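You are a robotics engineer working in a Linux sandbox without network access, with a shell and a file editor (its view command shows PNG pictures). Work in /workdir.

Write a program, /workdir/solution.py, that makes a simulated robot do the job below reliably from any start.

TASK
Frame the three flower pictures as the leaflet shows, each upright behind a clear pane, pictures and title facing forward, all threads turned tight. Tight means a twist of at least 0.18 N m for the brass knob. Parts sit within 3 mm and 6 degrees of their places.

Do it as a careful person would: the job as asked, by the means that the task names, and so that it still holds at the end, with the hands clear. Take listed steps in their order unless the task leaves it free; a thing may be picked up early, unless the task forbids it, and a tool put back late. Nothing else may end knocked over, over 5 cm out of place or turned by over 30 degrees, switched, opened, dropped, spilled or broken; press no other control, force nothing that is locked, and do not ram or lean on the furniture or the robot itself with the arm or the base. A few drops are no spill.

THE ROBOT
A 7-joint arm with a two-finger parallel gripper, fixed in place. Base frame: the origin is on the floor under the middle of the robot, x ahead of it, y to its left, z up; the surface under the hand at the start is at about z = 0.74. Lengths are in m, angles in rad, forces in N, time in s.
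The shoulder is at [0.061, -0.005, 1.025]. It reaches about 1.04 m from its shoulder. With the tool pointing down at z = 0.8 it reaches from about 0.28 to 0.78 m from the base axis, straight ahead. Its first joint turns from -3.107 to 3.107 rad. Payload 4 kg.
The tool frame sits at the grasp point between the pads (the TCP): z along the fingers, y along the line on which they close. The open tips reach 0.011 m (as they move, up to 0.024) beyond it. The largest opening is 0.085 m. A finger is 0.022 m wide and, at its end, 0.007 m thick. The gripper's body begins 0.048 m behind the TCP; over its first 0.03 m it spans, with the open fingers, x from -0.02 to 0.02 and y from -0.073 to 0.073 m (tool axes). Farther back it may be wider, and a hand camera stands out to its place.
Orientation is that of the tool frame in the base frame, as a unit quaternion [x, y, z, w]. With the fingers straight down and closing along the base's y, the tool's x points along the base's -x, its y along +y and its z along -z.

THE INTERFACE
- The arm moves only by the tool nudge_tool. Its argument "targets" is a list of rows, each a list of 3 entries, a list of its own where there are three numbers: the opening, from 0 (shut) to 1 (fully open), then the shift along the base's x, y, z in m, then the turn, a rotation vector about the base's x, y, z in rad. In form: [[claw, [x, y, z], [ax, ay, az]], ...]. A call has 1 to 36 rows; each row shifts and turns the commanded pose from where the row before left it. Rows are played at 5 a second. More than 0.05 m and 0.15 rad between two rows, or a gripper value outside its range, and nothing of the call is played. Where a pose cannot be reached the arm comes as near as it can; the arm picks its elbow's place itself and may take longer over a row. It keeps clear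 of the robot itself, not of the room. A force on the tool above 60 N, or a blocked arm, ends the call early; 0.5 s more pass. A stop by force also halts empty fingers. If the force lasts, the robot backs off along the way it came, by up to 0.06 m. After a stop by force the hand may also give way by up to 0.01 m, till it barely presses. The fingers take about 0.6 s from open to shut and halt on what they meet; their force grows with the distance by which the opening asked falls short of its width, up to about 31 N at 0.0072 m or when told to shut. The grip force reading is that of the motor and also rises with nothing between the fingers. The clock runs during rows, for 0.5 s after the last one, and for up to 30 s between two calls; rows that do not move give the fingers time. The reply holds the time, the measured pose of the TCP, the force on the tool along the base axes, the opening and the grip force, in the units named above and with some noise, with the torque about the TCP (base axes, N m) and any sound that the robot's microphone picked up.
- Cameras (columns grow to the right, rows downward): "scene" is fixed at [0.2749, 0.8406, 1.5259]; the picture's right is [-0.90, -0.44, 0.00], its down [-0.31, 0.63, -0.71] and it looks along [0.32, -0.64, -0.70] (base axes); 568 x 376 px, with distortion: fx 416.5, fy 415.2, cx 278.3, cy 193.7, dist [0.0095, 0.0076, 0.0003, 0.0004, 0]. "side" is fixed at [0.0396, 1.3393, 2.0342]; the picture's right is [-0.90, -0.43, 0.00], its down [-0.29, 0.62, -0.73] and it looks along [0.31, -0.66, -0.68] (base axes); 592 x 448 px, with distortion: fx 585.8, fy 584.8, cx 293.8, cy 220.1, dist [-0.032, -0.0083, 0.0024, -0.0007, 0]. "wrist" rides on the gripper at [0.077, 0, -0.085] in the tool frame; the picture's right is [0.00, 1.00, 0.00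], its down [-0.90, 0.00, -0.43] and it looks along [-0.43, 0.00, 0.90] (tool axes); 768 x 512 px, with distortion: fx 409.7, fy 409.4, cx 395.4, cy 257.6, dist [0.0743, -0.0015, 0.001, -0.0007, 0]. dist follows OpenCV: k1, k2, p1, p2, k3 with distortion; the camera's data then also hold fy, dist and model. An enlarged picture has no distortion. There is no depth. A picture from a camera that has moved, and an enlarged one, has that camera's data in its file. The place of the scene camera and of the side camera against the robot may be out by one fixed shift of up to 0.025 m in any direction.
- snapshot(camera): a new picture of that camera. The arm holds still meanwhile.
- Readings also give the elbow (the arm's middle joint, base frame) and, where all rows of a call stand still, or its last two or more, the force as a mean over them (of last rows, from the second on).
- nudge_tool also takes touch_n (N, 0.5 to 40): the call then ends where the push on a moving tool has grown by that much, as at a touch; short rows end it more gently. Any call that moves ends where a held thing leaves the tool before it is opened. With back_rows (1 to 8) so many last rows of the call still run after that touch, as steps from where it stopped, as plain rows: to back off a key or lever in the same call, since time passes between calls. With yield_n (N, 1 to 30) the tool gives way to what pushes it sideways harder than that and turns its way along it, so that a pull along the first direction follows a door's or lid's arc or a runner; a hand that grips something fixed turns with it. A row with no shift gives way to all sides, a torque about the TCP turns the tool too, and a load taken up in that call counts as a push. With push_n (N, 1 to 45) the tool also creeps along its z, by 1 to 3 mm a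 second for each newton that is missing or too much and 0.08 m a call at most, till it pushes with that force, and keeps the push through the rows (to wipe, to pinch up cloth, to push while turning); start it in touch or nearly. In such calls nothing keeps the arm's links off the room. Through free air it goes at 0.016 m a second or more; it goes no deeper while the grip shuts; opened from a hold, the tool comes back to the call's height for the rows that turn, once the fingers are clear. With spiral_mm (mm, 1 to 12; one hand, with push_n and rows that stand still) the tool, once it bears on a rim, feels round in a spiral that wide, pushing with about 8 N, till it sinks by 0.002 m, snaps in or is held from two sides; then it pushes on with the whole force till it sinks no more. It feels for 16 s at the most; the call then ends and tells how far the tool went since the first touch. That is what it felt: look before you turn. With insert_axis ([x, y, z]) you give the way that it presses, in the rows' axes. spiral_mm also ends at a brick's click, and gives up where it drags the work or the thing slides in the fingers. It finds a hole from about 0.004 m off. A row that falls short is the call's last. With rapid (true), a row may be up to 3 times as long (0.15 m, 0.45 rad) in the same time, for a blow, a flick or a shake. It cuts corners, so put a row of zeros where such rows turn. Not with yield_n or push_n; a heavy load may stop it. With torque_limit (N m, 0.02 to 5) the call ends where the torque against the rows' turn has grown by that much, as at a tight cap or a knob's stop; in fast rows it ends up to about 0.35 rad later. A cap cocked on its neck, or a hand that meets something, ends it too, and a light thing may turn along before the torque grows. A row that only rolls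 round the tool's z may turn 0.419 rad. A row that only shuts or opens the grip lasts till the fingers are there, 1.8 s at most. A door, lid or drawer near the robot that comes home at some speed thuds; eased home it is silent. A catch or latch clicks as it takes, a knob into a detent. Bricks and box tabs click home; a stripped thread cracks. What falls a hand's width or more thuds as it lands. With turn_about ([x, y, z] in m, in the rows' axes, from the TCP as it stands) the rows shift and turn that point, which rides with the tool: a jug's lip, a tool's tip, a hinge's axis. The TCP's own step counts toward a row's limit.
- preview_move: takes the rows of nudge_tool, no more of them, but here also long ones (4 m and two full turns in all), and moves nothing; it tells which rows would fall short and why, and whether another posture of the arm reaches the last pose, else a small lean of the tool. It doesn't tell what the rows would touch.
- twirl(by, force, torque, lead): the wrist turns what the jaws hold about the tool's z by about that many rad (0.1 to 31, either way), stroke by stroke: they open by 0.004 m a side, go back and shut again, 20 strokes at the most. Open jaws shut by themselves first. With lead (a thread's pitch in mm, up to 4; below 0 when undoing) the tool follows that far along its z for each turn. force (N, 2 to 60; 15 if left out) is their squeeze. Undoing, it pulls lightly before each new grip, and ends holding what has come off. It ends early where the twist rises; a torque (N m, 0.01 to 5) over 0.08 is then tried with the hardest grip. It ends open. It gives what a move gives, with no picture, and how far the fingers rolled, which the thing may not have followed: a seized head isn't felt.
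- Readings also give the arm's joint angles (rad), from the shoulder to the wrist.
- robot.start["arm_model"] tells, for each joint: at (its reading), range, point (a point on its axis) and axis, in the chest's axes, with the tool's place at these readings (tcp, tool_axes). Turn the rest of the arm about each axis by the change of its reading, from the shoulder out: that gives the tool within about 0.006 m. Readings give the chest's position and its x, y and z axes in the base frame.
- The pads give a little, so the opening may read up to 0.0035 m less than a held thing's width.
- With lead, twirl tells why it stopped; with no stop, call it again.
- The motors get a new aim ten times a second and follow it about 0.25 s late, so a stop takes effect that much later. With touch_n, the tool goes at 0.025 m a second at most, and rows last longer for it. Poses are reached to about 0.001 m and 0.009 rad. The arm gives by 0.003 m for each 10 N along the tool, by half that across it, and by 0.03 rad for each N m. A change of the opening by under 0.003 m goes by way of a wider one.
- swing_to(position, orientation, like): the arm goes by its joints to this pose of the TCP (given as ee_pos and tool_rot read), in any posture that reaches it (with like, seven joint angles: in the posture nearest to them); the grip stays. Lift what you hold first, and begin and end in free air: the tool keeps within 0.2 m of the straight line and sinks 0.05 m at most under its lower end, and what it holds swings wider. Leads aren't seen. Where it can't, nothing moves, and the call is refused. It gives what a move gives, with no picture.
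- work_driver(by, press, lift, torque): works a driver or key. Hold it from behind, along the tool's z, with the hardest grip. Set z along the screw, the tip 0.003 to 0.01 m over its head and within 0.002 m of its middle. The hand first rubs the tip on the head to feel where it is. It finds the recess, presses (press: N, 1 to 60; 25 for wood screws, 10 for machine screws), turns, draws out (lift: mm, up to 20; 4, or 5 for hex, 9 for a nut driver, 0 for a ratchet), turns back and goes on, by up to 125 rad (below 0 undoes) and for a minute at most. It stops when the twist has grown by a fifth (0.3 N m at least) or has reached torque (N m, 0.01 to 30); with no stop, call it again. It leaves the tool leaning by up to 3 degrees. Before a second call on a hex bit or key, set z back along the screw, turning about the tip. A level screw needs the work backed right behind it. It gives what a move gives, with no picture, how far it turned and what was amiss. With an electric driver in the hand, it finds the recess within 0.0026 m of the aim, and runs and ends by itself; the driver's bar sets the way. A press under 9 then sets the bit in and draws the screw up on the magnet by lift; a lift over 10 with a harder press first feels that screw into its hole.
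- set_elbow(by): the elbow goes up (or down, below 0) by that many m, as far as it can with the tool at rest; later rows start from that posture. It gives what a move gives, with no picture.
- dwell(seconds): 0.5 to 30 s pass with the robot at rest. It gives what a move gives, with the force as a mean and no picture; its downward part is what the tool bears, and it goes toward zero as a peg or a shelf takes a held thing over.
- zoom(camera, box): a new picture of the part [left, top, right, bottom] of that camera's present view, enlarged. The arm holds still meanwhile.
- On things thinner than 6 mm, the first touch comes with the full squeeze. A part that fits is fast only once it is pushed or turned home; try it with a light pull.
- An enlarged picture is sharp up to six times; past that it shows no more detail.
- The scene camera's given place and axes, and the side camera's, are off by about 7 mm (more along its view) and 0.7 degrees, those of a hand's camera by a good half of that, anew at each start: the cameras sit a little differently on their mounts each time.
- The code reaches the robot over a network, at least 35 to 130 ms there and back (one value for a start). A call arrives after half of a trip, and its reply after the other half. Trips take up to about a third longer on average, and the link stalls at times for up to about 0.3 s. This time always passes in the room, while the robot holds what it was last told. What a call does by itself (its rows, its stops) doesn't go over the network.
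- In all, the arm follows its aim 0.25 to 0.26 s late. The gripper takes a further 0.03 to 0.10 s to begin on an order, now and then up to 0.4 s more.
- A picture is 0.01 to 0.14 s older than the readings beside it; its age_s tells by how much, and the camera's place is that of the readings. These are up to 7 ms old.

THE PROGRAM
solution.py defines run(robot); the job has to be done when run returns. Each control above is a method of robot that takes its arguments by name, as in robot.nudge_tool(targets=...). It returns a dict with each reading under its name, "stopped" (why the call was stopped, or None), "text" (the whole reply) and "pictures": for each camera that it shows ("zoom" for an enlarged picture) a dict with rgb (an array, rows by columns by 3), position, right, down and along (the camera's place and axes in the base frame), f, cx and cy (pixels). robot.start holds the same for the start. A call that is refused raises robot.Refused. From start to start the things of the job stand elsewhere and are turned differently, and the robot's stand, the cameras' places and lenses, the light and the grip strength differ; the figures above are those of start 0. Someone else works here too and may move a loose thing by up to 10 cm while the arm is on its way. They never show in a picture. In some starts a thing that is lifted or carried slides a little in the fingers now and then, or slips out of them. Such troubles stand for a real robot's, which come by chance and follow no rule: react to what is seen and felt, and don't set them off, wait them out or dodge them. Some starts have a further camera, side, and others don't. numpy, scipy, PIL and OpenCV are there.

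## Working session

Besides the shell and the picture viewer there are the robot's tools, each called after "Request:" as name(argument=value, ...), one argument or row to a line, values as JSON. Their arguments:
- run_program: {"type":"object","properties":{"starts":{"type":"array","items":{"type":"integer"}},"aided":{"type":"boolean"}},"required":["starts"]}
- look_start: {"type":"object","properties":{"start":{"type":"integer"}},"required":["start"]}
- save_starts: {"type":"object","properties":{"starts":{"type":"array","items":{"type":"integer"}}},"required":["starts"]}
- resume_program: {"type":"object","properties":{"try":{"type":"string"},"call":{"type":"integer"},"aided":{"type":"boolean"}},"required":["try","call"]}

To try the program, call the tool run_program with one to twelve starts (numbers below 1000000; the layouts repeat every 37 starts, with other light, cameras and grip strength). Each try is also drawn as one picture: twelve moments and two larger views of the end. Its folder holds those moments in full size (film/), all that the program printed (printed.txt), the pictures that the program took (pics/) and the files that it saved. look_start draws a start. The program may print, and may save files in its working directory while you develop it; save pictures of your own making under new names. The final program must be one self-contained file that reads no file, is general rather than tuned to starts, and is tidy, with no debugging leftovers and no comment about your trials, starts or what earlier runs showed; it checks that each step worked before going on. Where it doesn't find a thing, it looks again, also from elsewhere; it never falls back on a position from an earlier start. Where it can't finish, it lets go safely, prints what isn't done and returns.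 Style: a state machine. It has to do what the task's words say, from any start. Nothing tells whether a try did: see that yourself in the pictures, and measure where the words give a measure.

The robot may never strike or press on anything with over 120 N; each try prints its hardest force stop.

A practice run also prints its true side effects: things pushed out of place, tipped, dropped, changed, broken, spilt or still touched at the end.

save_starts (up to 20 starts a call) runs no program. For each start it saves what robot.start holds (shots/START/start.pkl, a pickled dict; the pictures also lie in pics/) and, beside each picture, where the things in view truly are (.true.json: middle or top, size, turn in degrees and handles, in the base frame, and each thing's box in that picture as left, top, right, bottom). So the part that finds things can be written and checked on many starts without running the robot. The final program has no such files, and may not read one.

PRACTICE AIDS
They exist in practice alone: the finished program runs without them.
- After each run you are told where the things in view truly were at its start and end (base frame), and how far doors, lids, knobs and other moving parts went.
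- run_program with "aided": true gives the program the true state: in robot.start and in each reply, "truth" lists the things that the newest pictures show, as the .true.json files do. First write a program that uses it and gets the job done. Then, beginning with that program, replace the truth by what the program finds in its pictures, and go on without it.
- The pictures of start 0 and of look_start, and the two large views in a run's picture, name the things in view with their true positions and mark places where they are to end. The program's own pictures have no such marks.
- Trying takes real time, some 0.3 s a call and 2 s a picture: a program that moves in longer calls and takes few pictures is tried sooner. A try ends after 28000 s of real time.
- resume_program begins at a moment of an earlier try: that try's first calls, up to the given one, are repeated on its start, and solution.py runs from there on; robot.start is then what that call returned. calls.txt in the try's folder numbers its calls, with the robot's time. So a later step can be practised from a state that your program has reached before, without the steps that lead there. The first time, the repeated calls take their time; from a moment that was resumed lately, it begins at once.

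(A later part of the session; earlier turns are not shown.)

```bash
cd /workdir && wc -l src/*.py && cat src/a_geometry.py src/b_shapes.py
```

```text
   179 src/a_geometry.py
   228 src/b_shapes.py
   275 src/c_vision.py
   279 src/d_arm.py
   500 src/e_room.py
   300 src/f_plan.py
   665 src/g_job.py
  2426 total
"""Builds the standing frame: posts, pictures, panes, top rail, knobs and title plate.

Poses are 4 x 4 matrices in the base frame unless said otherwise. The foot's frame has its origin
under the middle of its row of rods, x to the back, y to the left and z up. The board's frame is
that of the foot where the foot belongs, and a part's frame has these same axes when the part sits
in its place.
"""
import contextlib
import copy
import functools
import itertools
from collections import Counter
from dataclasses import dataclass, replace

import cv2
import numpy as np
from scipy.spatial.transform import Rotation

X, Y, Z = np.eye(3)


# ---------------------------------------------------------------------------------- poses

def unit(v):
    return v / np.maximum(np.linalg.norm(v, axis=-1, keepdims=True), 1e-12)


def pose(position=(0, 0, 0), rotation=None):
    matrix = np.eye(4)
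    matrix[:3, 3] = position
    if rotation is not None:
        matrix[:3, :3] = rotation
    return matrix


def rotation_of(vector):
    return cv2.Rodrigues(np.asarray(vector, float))[0]


def turn(axis, degrees):
    return pose(rotation=rotation_of(np.radians(degrees) * axis))


def twist(six):
    return pose(six[:3], rotation_of(six[3:]))


def inverse(a):
    return pose(-a[:3, :3].T @ a[:3, 3], a[:3, :3].T)


def apply(a, points):
    return points @ a[:3, :3].T + a[:3, 3]


def shifted(a, by):
    return pose(a[:3, 3] + by, a[:3, :3])


def turn_between(a, b):
    return Rotation.from_matrix(b[:3, :3] @ a[:3, :3].T).as_rotvec()


def distance(a, b):
    return float(np.linalg.norm(b[:3, 3] - a[:3, 3]))


def angle(a, b):
    return float(np.linalg.norm(turn_between(a, b)))


# ---------------------------------------------------------------------------------- boxes

@dataclass
class Boxes:
    """Oriented boxes: middles (n, 3), axes in columns (n, 3, 3) and half sizes (n, 3)."""
    middle: np.ndarray
    axes: np.ndarray
    half: np.ndarray

    @staticmethod
    def spanning(*spans):
        """From (x0, x1, y0, y1, z0, z1) for each box."""
        s = np.array(spans, float).reshape(-1, 3, 2)
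        return Boxes(s.mean(2), np.tile(np.eye(3), (len(s), 1, 1)), np.abs(s[..., 1] - s[..., 0]) / 2)

    @staticmethod
    def of_size(size):
        return Boxes(np.zeros((1, 3)), np.eye(3)[None], np.array([size]) / 2)

    def __add__(self, other):
        return Boxes(np.vstack([self.middle, other.middle]), np.vstack([self.axes, other.axes]),
                     np.vstack([self.half, other.half]))

    def __getitem__(self, which):
        return Boxes(self.middle[which], self.axes[which], self.half[which])

    def at(self, poses):
        """The boxes moved to a pose, or to each of several."""
        a = np.reshape(poses, (-1, 1, 4, 4))
        middle = (a[..., :3, :3] @ self.middle[..., None])[..., 0] + a[..., :3, 3]
        return Boxes(middle.reshape(-1, 3), (a[..., :3, :3] @ self.axes).reshape(-1, 3, 3), np.tile(self.half, (len(a), 1)))

    def grown(self, by):
        return Boxes(self.middle, self.axes, np.maximum(self.half + by, 1e-4))

    def corners(self):
        signs = np.array(list(itertools.product((-1, 1), repeat=3)))
        return self.middle[:, None] + np.einsum("nij,nkj->nki", self.axes, signs * self.half[:, None])

    def apart_from(self, where):
        """Without the box that has its middle at this pose."""
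        return self[np.linalg.norm(self.middle - where[:3, 3], axis=1) > 0.002]

    def hold(self, points):
        """Which points lie inside a box."""
        local = np.einsum("nij,nki->nkj", self.axes, points - self.middle[:, None])
        return np.any(np.all(np.abs(local) < self.half[:, None], axis=2), axis=0)

    def hide(self, eye, points):
        """Which points lie behind or inside a box, seen from the eye."""
        starts = np.einsum("nij,ni->nj", self.axes, eye - self.middle)[..., None]
        rays = self.axes.transpose(0, 2, 1) @ (points - eye).T + 1e-12
        middles, halves = -starts / rays, self.half[..., None] / np.abs(rays)
        enter, leave = (middles - halves).max(1), (middles + halves).min(1)
        return np.any((enter < leave) & (enter < 1) & (enter > 0), axis=0)

    def gap(self, other, most=0.03):
        """The least gap to other boxes, up to most, by separating axes; below 0 where they overlap."""
        offset = other.middle[None] - self.middle[:, None]
        mine, theirs = (np.einsum("nij,nj->ni", np.abs(b.axes), b.half) for b in (self, other))
        i, j = np.nonzero((np.abs(offset) - mine[:, None] - theirs).max(2) < most)
        if len(i) == 0:
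            return most
        a, b = self.axes[i].transpose(0, 2, 1), other.axes[j].transpose(0, 2, 1)
        across = a[:, :, None, [1, 2, 0]] * b[:, None, :, [2, 0, 1]] - a[:, :, None, [2, 0, 1]] * b[:, None, :, [1, 2, 0]]
        axes = np.concatenate([a, b, unit(across.reshape(-1, 9, 3) + 1e-9)], 1)
        apart = np.abs(axes @ offset[i, j][..., None]) - np.abs(axes @ self.axes[i]) @ self.half[i][..., None] \
            - np.abs(axes @ other.axes[j]) @ other.half[j][..., None]
        return min(most, float(apart.max(1).min()))

    def clear_of(self, other, margin):
        return self.gap(other, margin) >= margin


NO_BOXES = Boxes.spanning()


# ---------------------------------------------------------------------------------- outlines
# An outline has one row for each point: place (3), tangent (3) and the radius by which a round
# surface stands off that place, to the left or the right as seen.

def line(a, b, step=0.004, radius=0.0):
    a, b = np.array(a, float), np.array(b, float)
    count = max(2, round(np.linalg.norm(b - a) / step))
    points = a + (np.arange(count)[:, None] + 0.5) / count * (b - a)
    return np.c_[points, np.tile(unit(b - a), (count, 1)), np.full(count, radius)]


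def circle(middle, radius, count=16):
    t = np.arange(count) * 2 * np.pi / count
    return np.c_[middle + radius * np.c_[np.cos(t), np.sin(t), 0 * t], -np.sin(t), np.cos(t), 0 * t, 0 * t]


def rectangle(x0, x1, y0, y1, z, step=0.004):
    corners = [(x0, y0, z), (x1, y0, z), (x1, y1, z), (x0, y1, z)]
    return np.vstack([line(corners[i - 1], corners[i], step) for i in range(4)])


def cuboid(size, step=0.004):
    x, y, z = np.array(size) / 2
    return np.vstack([rectangle(-x, x, -y, y, s * z, step) for s in (-1, 1)]
                     + [line((s * x, t * y, -z), (s * x, t * y, z), step) for s in (-1, 1) for t in (-1, 1)])


def cylinder(x, y, z0, z1, radius, step=0.004):
    return np.vstack([line((x, y, z0), (x, y, z1), step, s * radius) for s in (-1, 1)])


# ---------------------------------------------------------------------------------- the hand

FULL_OPENING = 0.085
CAMERA = pose((0.0769, 0, -0.0845), np.column_stack([Y, unit(np.array([-0.902, 0, -0.431])),
                                                   unit(np.array([-0.431, 0, 0.902]))]))


def tip_reach(opening):
    """How far the finger tips stand beyond the TCP."""
    return np.sqrt(0.05715 ** 2 - (opening / 2 - 0.005) ** 2) - 0.0321


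@functools.lru_cache(64)
def hand(opening, spare=0.0):
    """The gripper with its camera, in the tool frame, with room to spare round all but the finger tips."""
    tip, half, fingers, links = tip_reach(opening), opening / 2, [], []
    for s in (-1, 1):
        fingers += [(-0.011, 0.011, s * half, s * (half + 0.0075), tip - 0.038, tip),
                    (-0.009, 0.009, s * half, s * (half + 0.0135), tip - 0.040, tip - 0.007)]
        links += [(-0.020, 0.020, s * (half + 0.001 + spare), s * (half + 0.034), tip - 0.070, tip - 0.036)]
    knuckle = 0.062 + 0.165 * opening
    return Boxes.spanning(*fingers) + Boxes.spanning(
        *links, (-0.020, 0.020, -knuckle, knuckle, -0.100, -0.047),
        (-0.038, 0.038, -0.038, 0.038, -0.260, -0.075),
        (-0.055, -0.031, -0.017, 0.017, -0.124, -0.084),
        (0.066, 0.099, -0.022, 0.022, -0.137, -0.087),
        (0.000, 0.079, -0.045, 0.045, -0.173, -0.137),
        (-0.055, 0.055, -0.055, 0.055, -0.370, -0.260)).grown(spare)


def finger_outline(opening):
    """The edges of the pads that the wrist camera sees, in the tool frame."""
    tip, half, lines = tip_reach(opening), opening / 2, []
    for s in (-1, 1):
        inner, outer = s * (half + 0.0015), s * (half + 0.0068)
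        lines += [line((0.011, y, tip - 0.036), (0.011, y, tip - 0.008), 0.003) for y in (inner, outer)]
        lines += [line((x, inner + s * 0.001, z), (x, outer - s * 0.001, z), 0.0008)
                  for x, z in ((0.011, tip - 0.038), (0.0095, tip - 0.0015))]
        lines += [line((-0.011, s * half, tip - 0.02), (-0.011, s * half, tip - 0.006), 0.003),
                  line((-0.006, s * half, tip), (0.006, s * half, tip), 0.003)]
    return np.vstack(lines)


# ---------------------------------------------------------------------------------- board, foot and leaflet

@dataclass(eq=False)
class Shape:
    outline: np.ndarray
    solid: Boxes


def stand_spans(stands, half_length, height):
    return [(x - 0.008, x + 0.008, y - half_length, y + half_length, 0, height) for x, y in stands]


def tops(spans):
    return np.vstack([rectangle(*span[:4], span[5]) for span in spans])


BOARD_SPAN = (-0.230, 0.110, -0.410, 0.410)
TABLE_LEVEL = -0.012
GROUND = Boxes.spanning((-0.8, 0.8, -1, 1, -0.2, TABLE_LEVEL), (*BOARD_SPAN, -0.1, 0))
TALL_STANDS = [(-0.18, 0.27), (-0.07, 0.34), (0.04, 0.26), (-0.04, -0.29), (0.015, -0.29), (0.07, -0.29)]
LOW_STANDS = [(-0.18, 0.10)]
STAND_SPANS = stand_spans(TALL_STANDS, 0.045, 0.014) + stand_spans(LOW_STANDS, 0.040, 0.007)
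STANDS = Boxes.spanning(*STAND_SPANS)
BOARD_EDGE = rectangle(*BOARD_SPAN, -0.0003, 0.01)
BOARD = Shape(np.vstack([BOARD_EDGE, tops(STAND_SPANS)]), NO_BOXES)

FOOT_SPAN = (-0.0498, 0.0338, -0.1695, 0.1695)
ROD_Y, ROD_TOP, PIN_Y, PIN_TOP, ROD_RADIUS = 0.144, 0.158, 0.048, 0.090, 0.003
RODS = [(s * y, top) for s in (-1, 1) for y, top in ((ROD_Y, ROD_TOP), (PIN_Y, PIN_TOP))]
SLOT_X = -0.038
RIB_SPANS = [(s * 0.0157, s * 0.020, -0.16, 0.16, 0.02, 0.0257) for s in (-1, 1)] \
    + [(SLOT_X - 0.006, SLOT_X + 0.006, -0.04, 0.04, 0.02, 0.026)]
FOOT_BODY = Boxes.spanning((*FOOT_SPAN, 0, 0.02), *RIB_SPANS,
                           *[(-ROD_RADIUS, ROD_RADIUS, y - ROD_RADIUS, y + ROD_RADIUS, 0, top) for y, top in RODS])
PLAIN_FOOT = Shape(np.vstack([rectangle(*FOOT_SPAN, 0.019)]
                             + [cylinder(0, y, 0.03, top - 0.01, ROD_RADIUS) for y, top in RODS]),
                   Boxes.spanning((*FOOT_SPAN, 0, 0.0188)))
FOOT = Shape(np.vstack([PLAIN_FOOT.outline, tops(RIB_SPANS)]
                       + [cylinder(0, y, top - 0.009, top - 0.002, ROD_RADIUS, 0.001) for y, top in RODS]
                       + [circle(np.array([0, y, top]), 0.002, 8) for y, top in RODS]), PLAIN_FOOT.solid)
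PLAIN_FIXTURE = Shape(np.vstack([PLAIN_FOOT.outline, BOARD_EDGE]), FOOT.solid)
FIXTURE = Shape(np.vstack([FOOT.outline, BOARD.outline]), FOOT.solid)

LEAFLET_SPAN = (0.0, 0.297, -0.21, 0.21)    # x runs up the page from the middle of its lower edge
LEAFLET_LEAN = pose((0, 0, -0.005)) @ turn(Y, -60)
LEAFLET = Shape(rectangle(*LEAFLET_SPAN, 0, 0.01), Boxes.spanning((*LEAFLET_SPAN, -0.1, -0.001)))


# ---------------------------------------------------------------------------------- the parts

HALF_TURNS = [pose(), turn(Z, 180), turn(Y, 180), turn(X, 180)]


@dataclass(eq=False)
class Grasp:
    tool: np.ndarray        # the tool's pose in the part's frame
    width: float
    tilt: float             # degrees between the fingers and the part's down, above 0 with the camera on top
    cost: float
    play: float = 0.016     # by which the fingers open wider than the part
    press: float = 0.0      # how much deeper the fingers go unless they touch what the part lies on

    @property
    def opening(self):
        return min(FULL_OPENING, self.width + self.play)


@dataclass(eq=False)
class Kind(Shape):
    name: str
    stuff: str
    size: np.ndarray
    grasps: list
    tilts: tuple            # pairs of tilt and cost for setting the part in; low where the camera sees its lower end
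    alike: list             # the turns that leave the part as it is
    lies: list              # the turns in which it can lie on the board
    stands: list = ()       # where on the board it can stand in a slot instead
    slot_depth: float = 0.0
    fall: float = 0.0       # how far it may slide into its place when let go

    def tilt_cost(self, grasp):
        return np.interp(grasp.tilt, *zip(*self.tilts), left=np.inf, right=np.inf)

    @property
    def lower_end(self):
        return -self.size[2] / 2 * Z


def grasps_across(closing, width, points, depths=((0.007, 0.0), (0.003, 0.5)), step=5):
    """Grasps all round a closing axis: the pads reach by each depth beyond each point. Both come with a cost."""
    grasps = []
    for degrees, side in itertools.product(range(-180, 180, step), (1, -1)):
        rotation = turn(side * closing, degrees)[:3, :3] @ np.column_stack([np.cross(Z, side * closing),
                                                                            side * closing, -Z])
        tilt = round(np.degrees(np.arctan2(rotation[2, 0], -rotation[2, 2])))
        for (point, cost), (depth, extra) in itertools.product(points, depths):
            tool = pose(point - (tip_reach(width) - depth) * rotation[:, 2], rotation)
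            grasps.append(Grasp(tool, width, tilt, cost + extra))
    return grasps


def block(name, stuff, size, outlines, **fields):
    return Kind(np.vstack(outlines), Boxes.of_size(size), name, stuff, np.array(size), **fields)


def sheet(name, stuff, width, height, margin=0.0, **fields):
    """A thin upright part, held by its side edges near the top. The print on its front leaves a margin."""
    outline = cuboid((0.003, width, height), 0.003)
    outline[outline[:, 0] < -0.00149, 1] *= 1 - 2 * margin / width
    ends = (1, -1) if len(fields["alike"]) > 1 else (1,)
    points = [(end * (height / 2 - down) * Z, cost) for end in ends
              for down, cost in ((0.005, 0), (0.001, 0.4), (-0.002, 0.9))]
    return block(name, stuff, (0.003, width, height), [outline], grasps=grasps_across(Y, width, points, ((0.007, 0.0),)),
                 lies=[turn(Y, 90), turn(Y, -90)], **fields)


def knob():
    head, neck = 0.0126, 0.0075
    outline = np.vstack([circle(0.015 * Z, 0.006, 12), circle(0.0115 * Z, head, 24), circle(0.0025 * Z, head, 24),
                         circle(-0.015 * Z, neck), cylinder(0, 0, 0.0025, 0.0115, head, 0.003),
                         cylinder(0, 0, -0.015, -0.002, neck, 0.003)])
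    spokes = Boxes.spanning(*[(-0.92 * r, 0.92 * r, -0.38 * r, 0.38 * r, z0, z1)
                              for r, z0, z1 in ((head, 0.0025, 0.0115), (neck, -0.015, 0.0145))])
    spins = [turn(Z, degrees) for degrees in range(0, 360, 30)]
    grasps = [Grasp(spin @ g.tool, g.width, g.tilt, g.cost) for spin in spins[:6]
              for g in grasps_across(Y, 0.025, [(0.006 * Z, 0)])]
    return Kind(outline, spokes.at([turn(Z, degrees) for degrees in (0, 45, 90, 135)]), "knob", "brass",
                np.array([0.025, 0.025, 0.030]), grasps, tilts=((-20, 1.5), (-10, 0.3), (0, 0), (10, 0.3), (20, 1.5)),
                alike=spins, lies=[pose(), turn(Y, 72)])


POST_POINTS = [(z * Z, cost) for z, cost in ((0.042, 0), (0.02, 0.3), (0, 0.5), (-0.02, 0.3), (-0.042, 0))]
POST = block("post", "walnut", (0.028, 0.022, 0.114), alike=HALF_TURNS,
             lies=[pose(), turn(X, 90), turn(X, 90) @ turn(Z, 90)],
             grasps=grasps_across(Y, 0.022, POST_POINTS) + grasps_across(X, 0.028, POST_POINTS),
             tilts=((-50, 1.5), (-20, 0.7), (0, 0.2), (15, 0.2), (25, 0.8), (45, 0.8), (55, 0), (65, 0), (75, 0.8), (90, 2)),
             outlines=[cuboid((0.028, 0.014, 0.114), 0.002)] + [circle(s * 0.057 * Z, 0.0035) for s in (-1, 1)]
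             + [line((x, y, -0.053), (x, y, 0.053), 0.003) for x in (-0.014, 0.014) for y in (-0.011, 0.011)])
TALL_SHEET = dict(width=0.081, height=0.112, stands=TALL_STANDS, slot_depth=0.014, fall=0.055,
                  tilts=((-45, 1.2), (-15, 0.6), (0, 0.4), (15, 0.2), (25, 0.2), (35, 1.5), (50, 1.5), (55, 0.2), (60, 0),
                         (70, 0.8), (90, 1.5)))
FERN, ROSE, POPPY = (sheet(f"{name} picture", "card", alike=[pose()], margin=margin, **TALL_SHEET)
                     for name, margin in (("fern", 0.0002), ("rose", 0.0002), ("poppy", 0.0006)))
PANE = sheet("pane", "acrylic", alike=HALF_TURNS, **TALL_SHEET)
PLATE = sheet("title plate", "brass", 0.070, 0.022, alike=[pose()], stands=LOW_STANDS, slot_depth=0.007,
              tilts=((25, 2), (45, 0.5), (55, 0), (65, 0), (75, 1)))
RAIL_GRASPS = grasps_across(X, 0.032, [((0, y, 0.003), 12 * abs(y)) for y in (0, -0.03, 0.03, -0.06, 0.06)],
                            ((0.006, 0.0), (0.002, 0.2), (-0.002, 0.4), (-0.005, 1.0)))
RAIL = block("top rail", "walnut", (0.032, 0.324, 0.014), alike=HALF_TURNS[:2], lies=[pose()],
             grasps=[grasp for grasp in RAIL_GRASPS if hand(0.032)[:1].at(grasp.tool).corners()[..., 2].min() < 0.002],
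             tilts=((-45, 3), (30, 3), (45, 1.5), (55, 0)),
             outlines=[cuboid((0.032, 0.324, 0.014), 0.003)] + [circle(np.array([0, s * ROD_Y, 0.007]), 0.0043) for s in (-1, 1)])
KNOB = knob()

# The pictures' fronts in 6 x 5 patches: warmth, then purple, from top to bottom and from one side to the middle.
FRONTS = {kind: np.take(front, (0, 1, 2, 1, 0), axis=2).transpose(1, 2, 0) / 10 for kind, front in (
    (FERN, (((-3, -4, -8), (-3, -5, -7), (-3, -6, -6), (-3, -6, -6), (-3, -6, -5), (-2, -4, -3)),
            ((2, 0, -7), (2, -2, -6), (2, -4, -4), (1, -5, -4), (0, -5, -2), (1, -2, -1)))),
    (ROSE, (((3, 0, -1), (4, -1, 0), (4, -1, 0), (4, 1, -1), (4, 2, 1), (3, 2, -3)),
            ((-3, 4, 7), (-3, 9, 10), (-3, 9, 10), (-4, 3, 7), (-5, -9, -3), (-3, -6, -4)))),
    (POPPY, (((-8, 2, 4), (-7, 8, 7), (-4, 9, 8), (-7, -2, 8), (-7, -6, -6), (-6, -7, -6)),
             ((-2, -2, 0), (-1, 0, 5), (-2, 0, 6), (-2, -1, -1), (-2, -6, -2), (-1, -4, -4)))))}


@dataclass(eq=False)
class Place:
    """Where a part goes, in the foot's frame; entry is how far above it the part begins to engage."""
    kind: Kind
    pose: np.ndarray
    entry: float

    def seats(self, target, where):
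        """Whether a part at this pose has gone in; a knob has once it sits on its thread."""
        return np.all(np.abs(where - target)[:3, 3] < (0.003, 0.003, 0.008 if self.kind is KNOB else 0.003))


BAYS = (0.096, 0.0, -0.096)     # from the viewer's left
PLACES = ([Place(POST, pose((0, y, 0.077)), top - 0.02) for y, top in sorted(RODS, reverse=True)]
          + [Place(kind, pose((0.0065, y, 0.076)), 0.114) for kind, y in zip((FERN, ROSE, POPPY), BAYS)]
          + [Place(PANE, pose((-0.0065, y, 0.076)), 0.114) for y in BAYS]
          + [Place(RAIL, pose((0, 0, 0.141)), ROD_TOP - 0.134)]
          + [Place(KNOB, pose((0, s * ROD_Y, 0.163)), ROD_TOP - 0.148) for s in (1, -1)]
          + [Place(PLATE, pose((SLOT_X, 0, 0.031)), 0.006)])
```

```bash
cd /workdir && cat src/f_plan.py
```

```text
# ---------------------------------------------------------------------------------- planning

STANDOFF = 0.07         # from here the hand looks at a part before it goes in
LIFT = 0.03
NARROW_PLAY = 0.006     # for the fingers, where a part lies close to something
REGRASP_COST = 1.5
EARLY_COST = 1.0
TROUBLE_COST = 1.2      # of a pose of the tool like one at which a step has failed


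@dataclass(eq=False)
class Transfer:
    """One pick and put: with the part seen as turned by alike, the hand takes it by grasp and brings it to target."""
    part: Part
    alike: np.ndarray
    grasp: Grasp
    target: np.ndarray
    place: Place            # None where the part is only put down
    fall: float
    cost: float

    @property
    def pick(self):
        return self.part.pose @ self.alike @ self.grasp.tool

    @property
    def entry(self):
        return self.place.entry if self.place else self.part.kind.slot_depth * (abs(self.target[2, 2]) > 0.99)


def topples(where):
    """Whether a part that is put down so will fall over."""
    return np.abs(where[2, :3]).max() < 0.95


def backed(tool, by):
    return tool @ pose(-by * Z)


class Planner:
    """Chooses among the grasps for one part."""

    def __init__(self, arm, room, part, troubles=(), grasps=None):
        self.arm, self.room, self.part, self.kind, self.troubles = arm, room, part, part.kind, troubles
        self.obstacles = room.obstacles(part)
        self.grasps = grasps or self.kind.grasps
        self.tools = np.array([g.tool for g in self.grasps])
        self.costs = np.array([g.cost for g in self.grasps])
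        self.checked = {}

    def strain(self, where, rise, among=slice(None)):
        tools = where @ self.tools[among]
        strain = np.max([self.arm.strain(t) for t in (tools, backed(tools, STANDOFF), pose(rise * Z) @ tools)], axis=0)
        return strain + sum(TROUBLE_COST * ((np.abs(tools - trouble) * (1, 1, 1, 8)).max((1, 2)) < 0.2)
                            for trouble in self.troubles)

    def has_room(self, where, index):
        """Whether the hand can come and go for this grasp."""
        key = (where.tobytes(), index)
        if key not in self.checked:
            grasp = self.grasps[index]
            tool, spare = where @ grasp.tool, 0.4 * (grasp.play - NARROW_PLAY)
            poses = [backed(tool, by) for by in (0, 0.02, 0.045, STANDOFF)] + [shifted(tool, LIFT * Z)]
            self.checked[key] = (hand(grasp.width, spare).at(tool).clear_of(self.obstacles, 0.0012)
                                 and hand(grasp.opening, spare).at(poses).clear_of(self.obstacles, 0.0012)
                                 and hand(grasp.opening, 0.001).at(grasp.tool).clear_of(self.kind.solid, 0.0012))
        return self.checked[key]

    def endings(self, place):
        """The grasps that can set the part into its place, the best first: their indices, costs and the part's falls."""
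        target = self.room.target(place)
        costs = self.costs + [self.kind.tilt_cost(g) for g in self.grasps] + self.strain(target, place.entry + 0.035)
        falls = np.full(len(costs), np.inf)
        for index in np.flatnonzero(np.isfinite(costs)):
            falls[index] = next((fall for fall in np.arange(0, self.kind.fall + 0.001, 0.004)
                                 if self.has_room(shifted(target, (fall - 0.002) * Z), index)), np.inf)
        costs += 8 * falls
        indices = np.argsort(costs)[:np.isfinite(costs).sum()]
        return indices, costs[indices], falls[indices]

    def best(self, where, indices, costs):
        """The cheapest of these grasps with which the part can be taken from where: (cost, alike, rank)."""
        totals = np.array([costs + self.strain(where @ alike, LIFT, indices) for alike in self.kind.alike])
        for flat in np.argsort(totals, axis=None)[:np.isfinite(totals).sum()]:
            which, rank = np.unravel_index(flat, totals.shape)
            if self.has_room(where @ self.kind.alike[which], indices[rank]):
                return totals[which, rank], self.kind.alike[which], rank
        return np.inf, None, None

    def transfer(self, place):
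        """The next pick and put towards the place: straight there, or by way of a spot for a new grip."""
        indices, costs, falls = self.endings(place)
        cost, alike, rank = self.best(self.part.pose, indices, costs)
        straight = None if alike is None else Transfer(self.part, alike, self.grasps[indices[rank]],
                                                       self.room.target(place), place, falls[rank], cost)
        if cost < costs.min(initial=np.inf) + REGRASP_COST:
            return straight
        return self.detour(self.onward(place), cost) or straight

    def onward(self, place):
        """A function that tells what it costs to bring the part from a spot to its place, or the least that it can."""
        indices, costs, _ = self.endings(place)

        def cost(spot, least):
            if least:
                return min(np.min(costs + self.strain(spot @ alike, LIFT, indices), initial=np.inf) for alike in self.kind.alike)
            return self.best(spot, indices, costs)[0]
        return cost

    def detour(self, onward, limit=np.inf, spots=None):
        """The pick and put to the spot that is best with the cost of going on from it, if that is under the limit."""
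        strains = self.strain(self.part.pose, LIFT)
        firsts = np.array([i for i in np.flatnonzero(np.isfinite(strains)) if self.has_room(self.part.pose, i)], int)
        options, chosen = [], None
        for spot, extra in (spots or self.room.spots(self.part)) if len(firsts) else ():
            first = self.costs[firsts] + strains[firsts] + self.strain(spot, LIFT, firsts) + REGRASP_COST + extra
            options.append((first.min() + onward(spot, True), first, spot))
        for bound, first, spot in sorted(options, key=lambda option: option[0])[:80]:
            if bound >= limit - 0.1:
                break
            rank = next((r for r in np.argsort(first)[:np.isfinite(first).sum()] if self.has_room(spot, firsts[r])), None)
            total = np.inf if rank is None else first[rank] + onward(spot, False)
            if total < limit:
                limit, chosen = total, Transfer(self.part, pose(), self.grasps[firsts[rank]], spot, None, 0.0, total)
        return chosen

    def parking(self):
        """The best spot for putting the part down with the first grasp, and how far it will fall there."""
        options = sorted(((extra + self.strain(spot, LIFT)[0] + 2 * distance(spot, self.arm.pose), spot)
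                          for spot, extra in self.room.spots(self.part)), key=lambda option: option[0])
        for fall, (cost, spot) in itertools.product((0.0, 0.005, 0.012, 0.02), options):
            if np.isfinite(cost) and self.has_room(shifted(spot, fall * Z), 0):
                return spot, fall
        raise Setback(f"there is no room for the {self.kind.name}")


@functools.cache
def shallow_grasps(kind):
    """Grasps for a sheet that lies on something: the leading corners of the pads only just take its side edges."""
    half, width, grasps = kind.size[2] / 2, kind.size[1], []
    edge = np.arange(-half, half, 0.0005)[:, None] * Z
    points = [(z * Z, 0) for z in (half - 0.012, half - 0.018, 0, 0.018 - half, 0.012 - half)]
    for grasp, depth in itertools.product(grasps_across(Y, width, points, ((0, 0),)), (0.003, 0.0002, -0.0008)):
        along, _, inward = grasp.tool[0, :3]
        if abs(inward) < 0.6 or grasp.tilt % 10:
            continue
        tool = shifted(grasp.tool, (depth - 0.011 * abs(along)) * np.sign(inward) * X)
        x, _, z = apply(inverse(tool), edge).T
        contact = 0.0005 * np.sum((np.abs(x) < 0.011) & (z < tip_reach(width) + max(0.0015 - depth, 0) / abs(inward)))
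        if contact >= 0.0025:
            grasps.append(Grasp(tool, width, grasp.tilt, 1 + 0.003 / contact - 150 * depth, NARROW_PLAY, 0.0055 - depth))
    return grasps


@functools.cache
def pinches(kind):
    """Grasps for a sheet that leans on something: across its thickness, at a corner or the middle of an edge."""
    points = [((kind.size / 2 - 0.01) * (0, y, z), 2.5) for y in (-1, 0, 1) for z in (-1, 0, 1) if y or z]
    return [replace(grasp, tilt=np.inf, play=play, cost=grasp.cost + 0.01 / play) for play in (0.016, NARROW_PLAY)
            for grasp in grasps_across(X, kind.size[0], points, ((0.002, 0),), step=15)]


def awkward_grasps(part):
    """For a part that the usual grasps cannot get at: narrow ones, and ones that only serve to take it elsewhere."""
    kind = part.kind
    grasps = [replace(grasp, play=NARROW_PLAY, cost=grasp.cost + 1) for grasp in kind.grasps]
    if kind.stands:
        return kind.grasps + grasps + shallow_grasps(kind) + pinches(kind)
    along, up = np.eye(3)[kind.size.argmax()], np.eye(3)[np.abs(part.pose[2, :3]).argmax()]
    if kind not in (RAIL, POST) or along @ up:
        return grasps
    up = up * np.sign(part.pose[2, :3] @ up)
    across = np.cross(along, up)
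    length, width, height = (abs(kind.size @ axis) for axis in (along, across, up))
    for cant, side, tilt in itertools.product((0, -9, 9, -17, 17), (1, -1), range(-60, 61, 10)):
        rotation = (turn(along, cant) @ turn(across, tilt))[:3, :3] @ np.column_stack([side * along, side * across, -up])
        down, slant = apply(turn(along, cant), -up), abs(np.sin(np.radians(cant)))
        level = (width * slant + height * up @ down) / 2 - 0.011 * abs(np.sin(np.radians(tilt)))
        for shift, depth, play in itertools.product(np.linspace(-0.3, 0.3, 7), (0.0035, 0.006, 0.009), (NARROW_PLAY, 0.011)):
            if depth > 0.004 or abs(tilt) <= 10:
                tips = shift * length * along + (level + depth) * down
                cost = 1 + 0.01 / depth + 0.01 / play + 5 * slant + 20 * length * abs(shift) + abs(tilt) / 100
                grasps.append(Grasp(pose(tips - tip_reach(width) * rotation[:, 2], rotation),
                                    width + 0.6 * height * slant, np.inf, cost, play))
    return grasps


def next_transfer(arm, room, place, troubles):
    """The best pick and put towards filling the place. For a sheet that may be one that only leaves it better placed."""
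    parts = room.loose(place.kind)
    for awkward in (False, True):
        options = [Planner(arm, room, part, troubles, awkward and awkward_grasps(part)).transfer(place)
                   for part in parts if not part.unread]
        if any(options):
            return min(filter(None, options), key=lambda option: option.cost)

    def prospect(spot, least):
        flat = abs(spot[2, 0])
        return 2.5 if topples(spot) else 3 * flat + 6 * (place.kind is not PANE and room.faces_away(spot))
    options = (Planner(arm, room, part, troubles, awkward_grasps(part)).detour(prospect, spots=room.spots(part) + room.brinks(part))
               for part in parts if part.kind.stands)
    return next(filter(None, options), None)


def early_transfer(arm, room, troubles):
    """A pick and put for a part that the hand could hardly get at once the frame stands before it, or None."""
    for part in room.loose(RAIL, KNOB):
        place = next(place for place in PLACES if place.kind is part.kind)
        later = Planner(arm, room.before(place), part)
        plan = later.transfer(place)
        transfer = Planner(arm, room, part, troubles).detour(later.onward(place), plan.cost - EARLY_COST if plan else np.inf)
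        if transfer is None and plan is None:
            transfer = Planner(arm, room, part, troubles, awkward_grasps(part)).detour(later.onward(place))
        if transfer:
            return transfer
    return None


@dataclass(eq=False)
class Drag:
    """The shut fingers bear on a lying part with the tool at this pose, and slide it by the shift."""
    part: Part
    tool: np.ndarray
    shift: np.ndarray


def next_drag(arm, room, part, troubles):
    """The best way to slide a part that cannot be gripped where it lies to where it can, or None."""
    planner, things = Planner(arm, room, part, troubles, awkward_grasps(part)), room.things(part)
    top, tip = part.pose[:3, 3] + part.kind.size[np.abs(part.pose[2, :3]).argmax()] / 2 * Z, tip_reach(0)
    tools = np.array([shifted(turn(Z, bearing) @ turn(Y, -tilt) @ pose(rotation=FORWARD) @ pose(-tip * Z), top + (0.002 + tilt / 5000) * Z)
                      for bearing in range(0, 360, 15) for tilt in (0, 20, 35, 50)])
    options = []
    for length, bearing in itertools.product((0.03, 0.06, 0.1, 0.15), range(0, 360, 20)):
        shift = apply(turn(Z, bearing), length * X)
        way = part.kind.solid.at([shifted(part.pose, s * shift + 0.002 * Z) for s in np.linspace(0.2, 1, 9)])
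        spot = apply(inverse(room.board), top + shift)[:2]
        if way.clear_of(things, min(part.solid.gap(things), 0.004) - 0.001) and np.all(np.abs(spot - BOARD_MIDDLE) < (0.19, 0.42)):
            costs = planner.costs + planner.strain(shifted(part.pose, shift), LIFT)
            cost = next((costs[i] for i in np.argsort(costs)[:min(60, np.isfinite(costs).sum())]
                         if planner.has_room(shifted(part.pose, shift + 0.001 * Z), i)), 8)
            blocked = not way.clear_of(planner.obstacles, min(part.solid.gap(planner.obstacles), 0) - 0.002)
            options.append((cost + 8 * length + 2 * blocked + room.random.uniform(0, 1), shift))
    for _, shift in sorted(options, key=lambda option: option[0]):
        strains = arm.strain(tools) + arm.strain(pose(shift) @ tools) + arm.strain(pose(0.05 * Z) @ tools)
        for tool in tools[np.argsort(strains)[:np.isfinite(strains).sum()]]:
            way = [shifted(tool, s * shift + rise * Z) for s in np.linspace(0, 1, 6) for rise in (0.003, 0.05)]
            if hand(0.0, 0.003).at(way).clear_of(planner.obstacles, 0.001):
                return Drag(part, tool, shift)
    return None


# ---------------------------------------------------------------------------------- places to look from

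def camera_over(frame, point, away, bearing, tilt):
    """The tool pose from which the wrist camera looks at a point; bearing and tilt are taken in the frame."""
    rotation = (frame @ turn(Z, bearing) @ turn(Y, -tilt))[:3, :3] @ FORWARD
    camera = pose(rotation=rotation) @ CAMERA
    return pose(point - away * camera[:3, 2] - camera[:3, 3], rotation)


def stance(arm, obstacles, frame, point, away, bearing, tilt):
    """The easy pose that comes nearest to looking at a point of the frame in this way."""
    options = []
    for farther, aside, steeper in itertools.product((0, -0.05, 0.05), range(-60, 61, 15), range(-45, 46, 15)):
        tool = camera_over(frame, apply(frame, np.array(point)), away + farther, bearing + aside, tilt - steeper)
        options.append((abs(farther) / 0.1 + abs(aside) / 40 + abs(steeper) / 40 + arm.strain(tool), tool))
    for cost, tool in sorted(options, key=lambda option: option[0]):
        if np.isfinite(cost) and hand(arm.claw).at(tool).clear_of(obstacles, 0.02):
            return tool
    raise NoWay("there is no place to look from")


def shown(view, points, normals, blockers):
    """Which of these patches a view shows from near enough and squarely enough."""
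    rays = view.eye - points
    good = (np.linalg.norm(rays, axis=1) < 0.55) & (np.sum(unit(rays) * normals, 1) > 0.5)
    good &= view.inside(view.project(points), 30)
    good[good] = view.sees(points[good], blockers + view.hand.grown(0.004))
    return good


def vantage(arm, room, obstacles, views, points, normals, weights):
    """The easy pose from which the wrist camera shows most of what the views so far have missed."""
    random, blockers = room.random, room.blockers()
    weights = weights * 0.25 ** sum(shown(view, points, normals, blockers) for view in views)
    ahead, options = unit((room.board[:3, 3] - arm.shoulder)[:2]), []
    for point in points[random.choice(len(points), 400, p=weights / weights.sum())]:
        bearing = np.degrees(np.arctan2(*(point - arm.shoulder)[1::-1])) + random.uniform(-70, 70)
        tool = camera_over(pose(), point, random.uniform(0.25, 0.42), bearing, random.uniform(-15, 75))
        tool = tool @ pose(-random.uniform(0, 0.1) * X)
        strain, facing = arm.strain(tool), unit((backed(tool, arm.hand_length)[:3, 3] - arm.shoulder)[:2]) @ ahead
        if strain < 1 and facing > 0.3 and hand(arm.claw).at(tool).clear_of(obstacles, 0.02):
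            gain = weights[shown(arm.last_view.moved_to(tool), points, normals, blockers)].sum()
            options.append((gain * (1 - 0.4 * strain - 0.3 * distance(tool, arm.pose)), tool))
    if not options:
        raise NoWay("there is no place to look from")
    return max(options, key=lambda option: option[0])[1]
```

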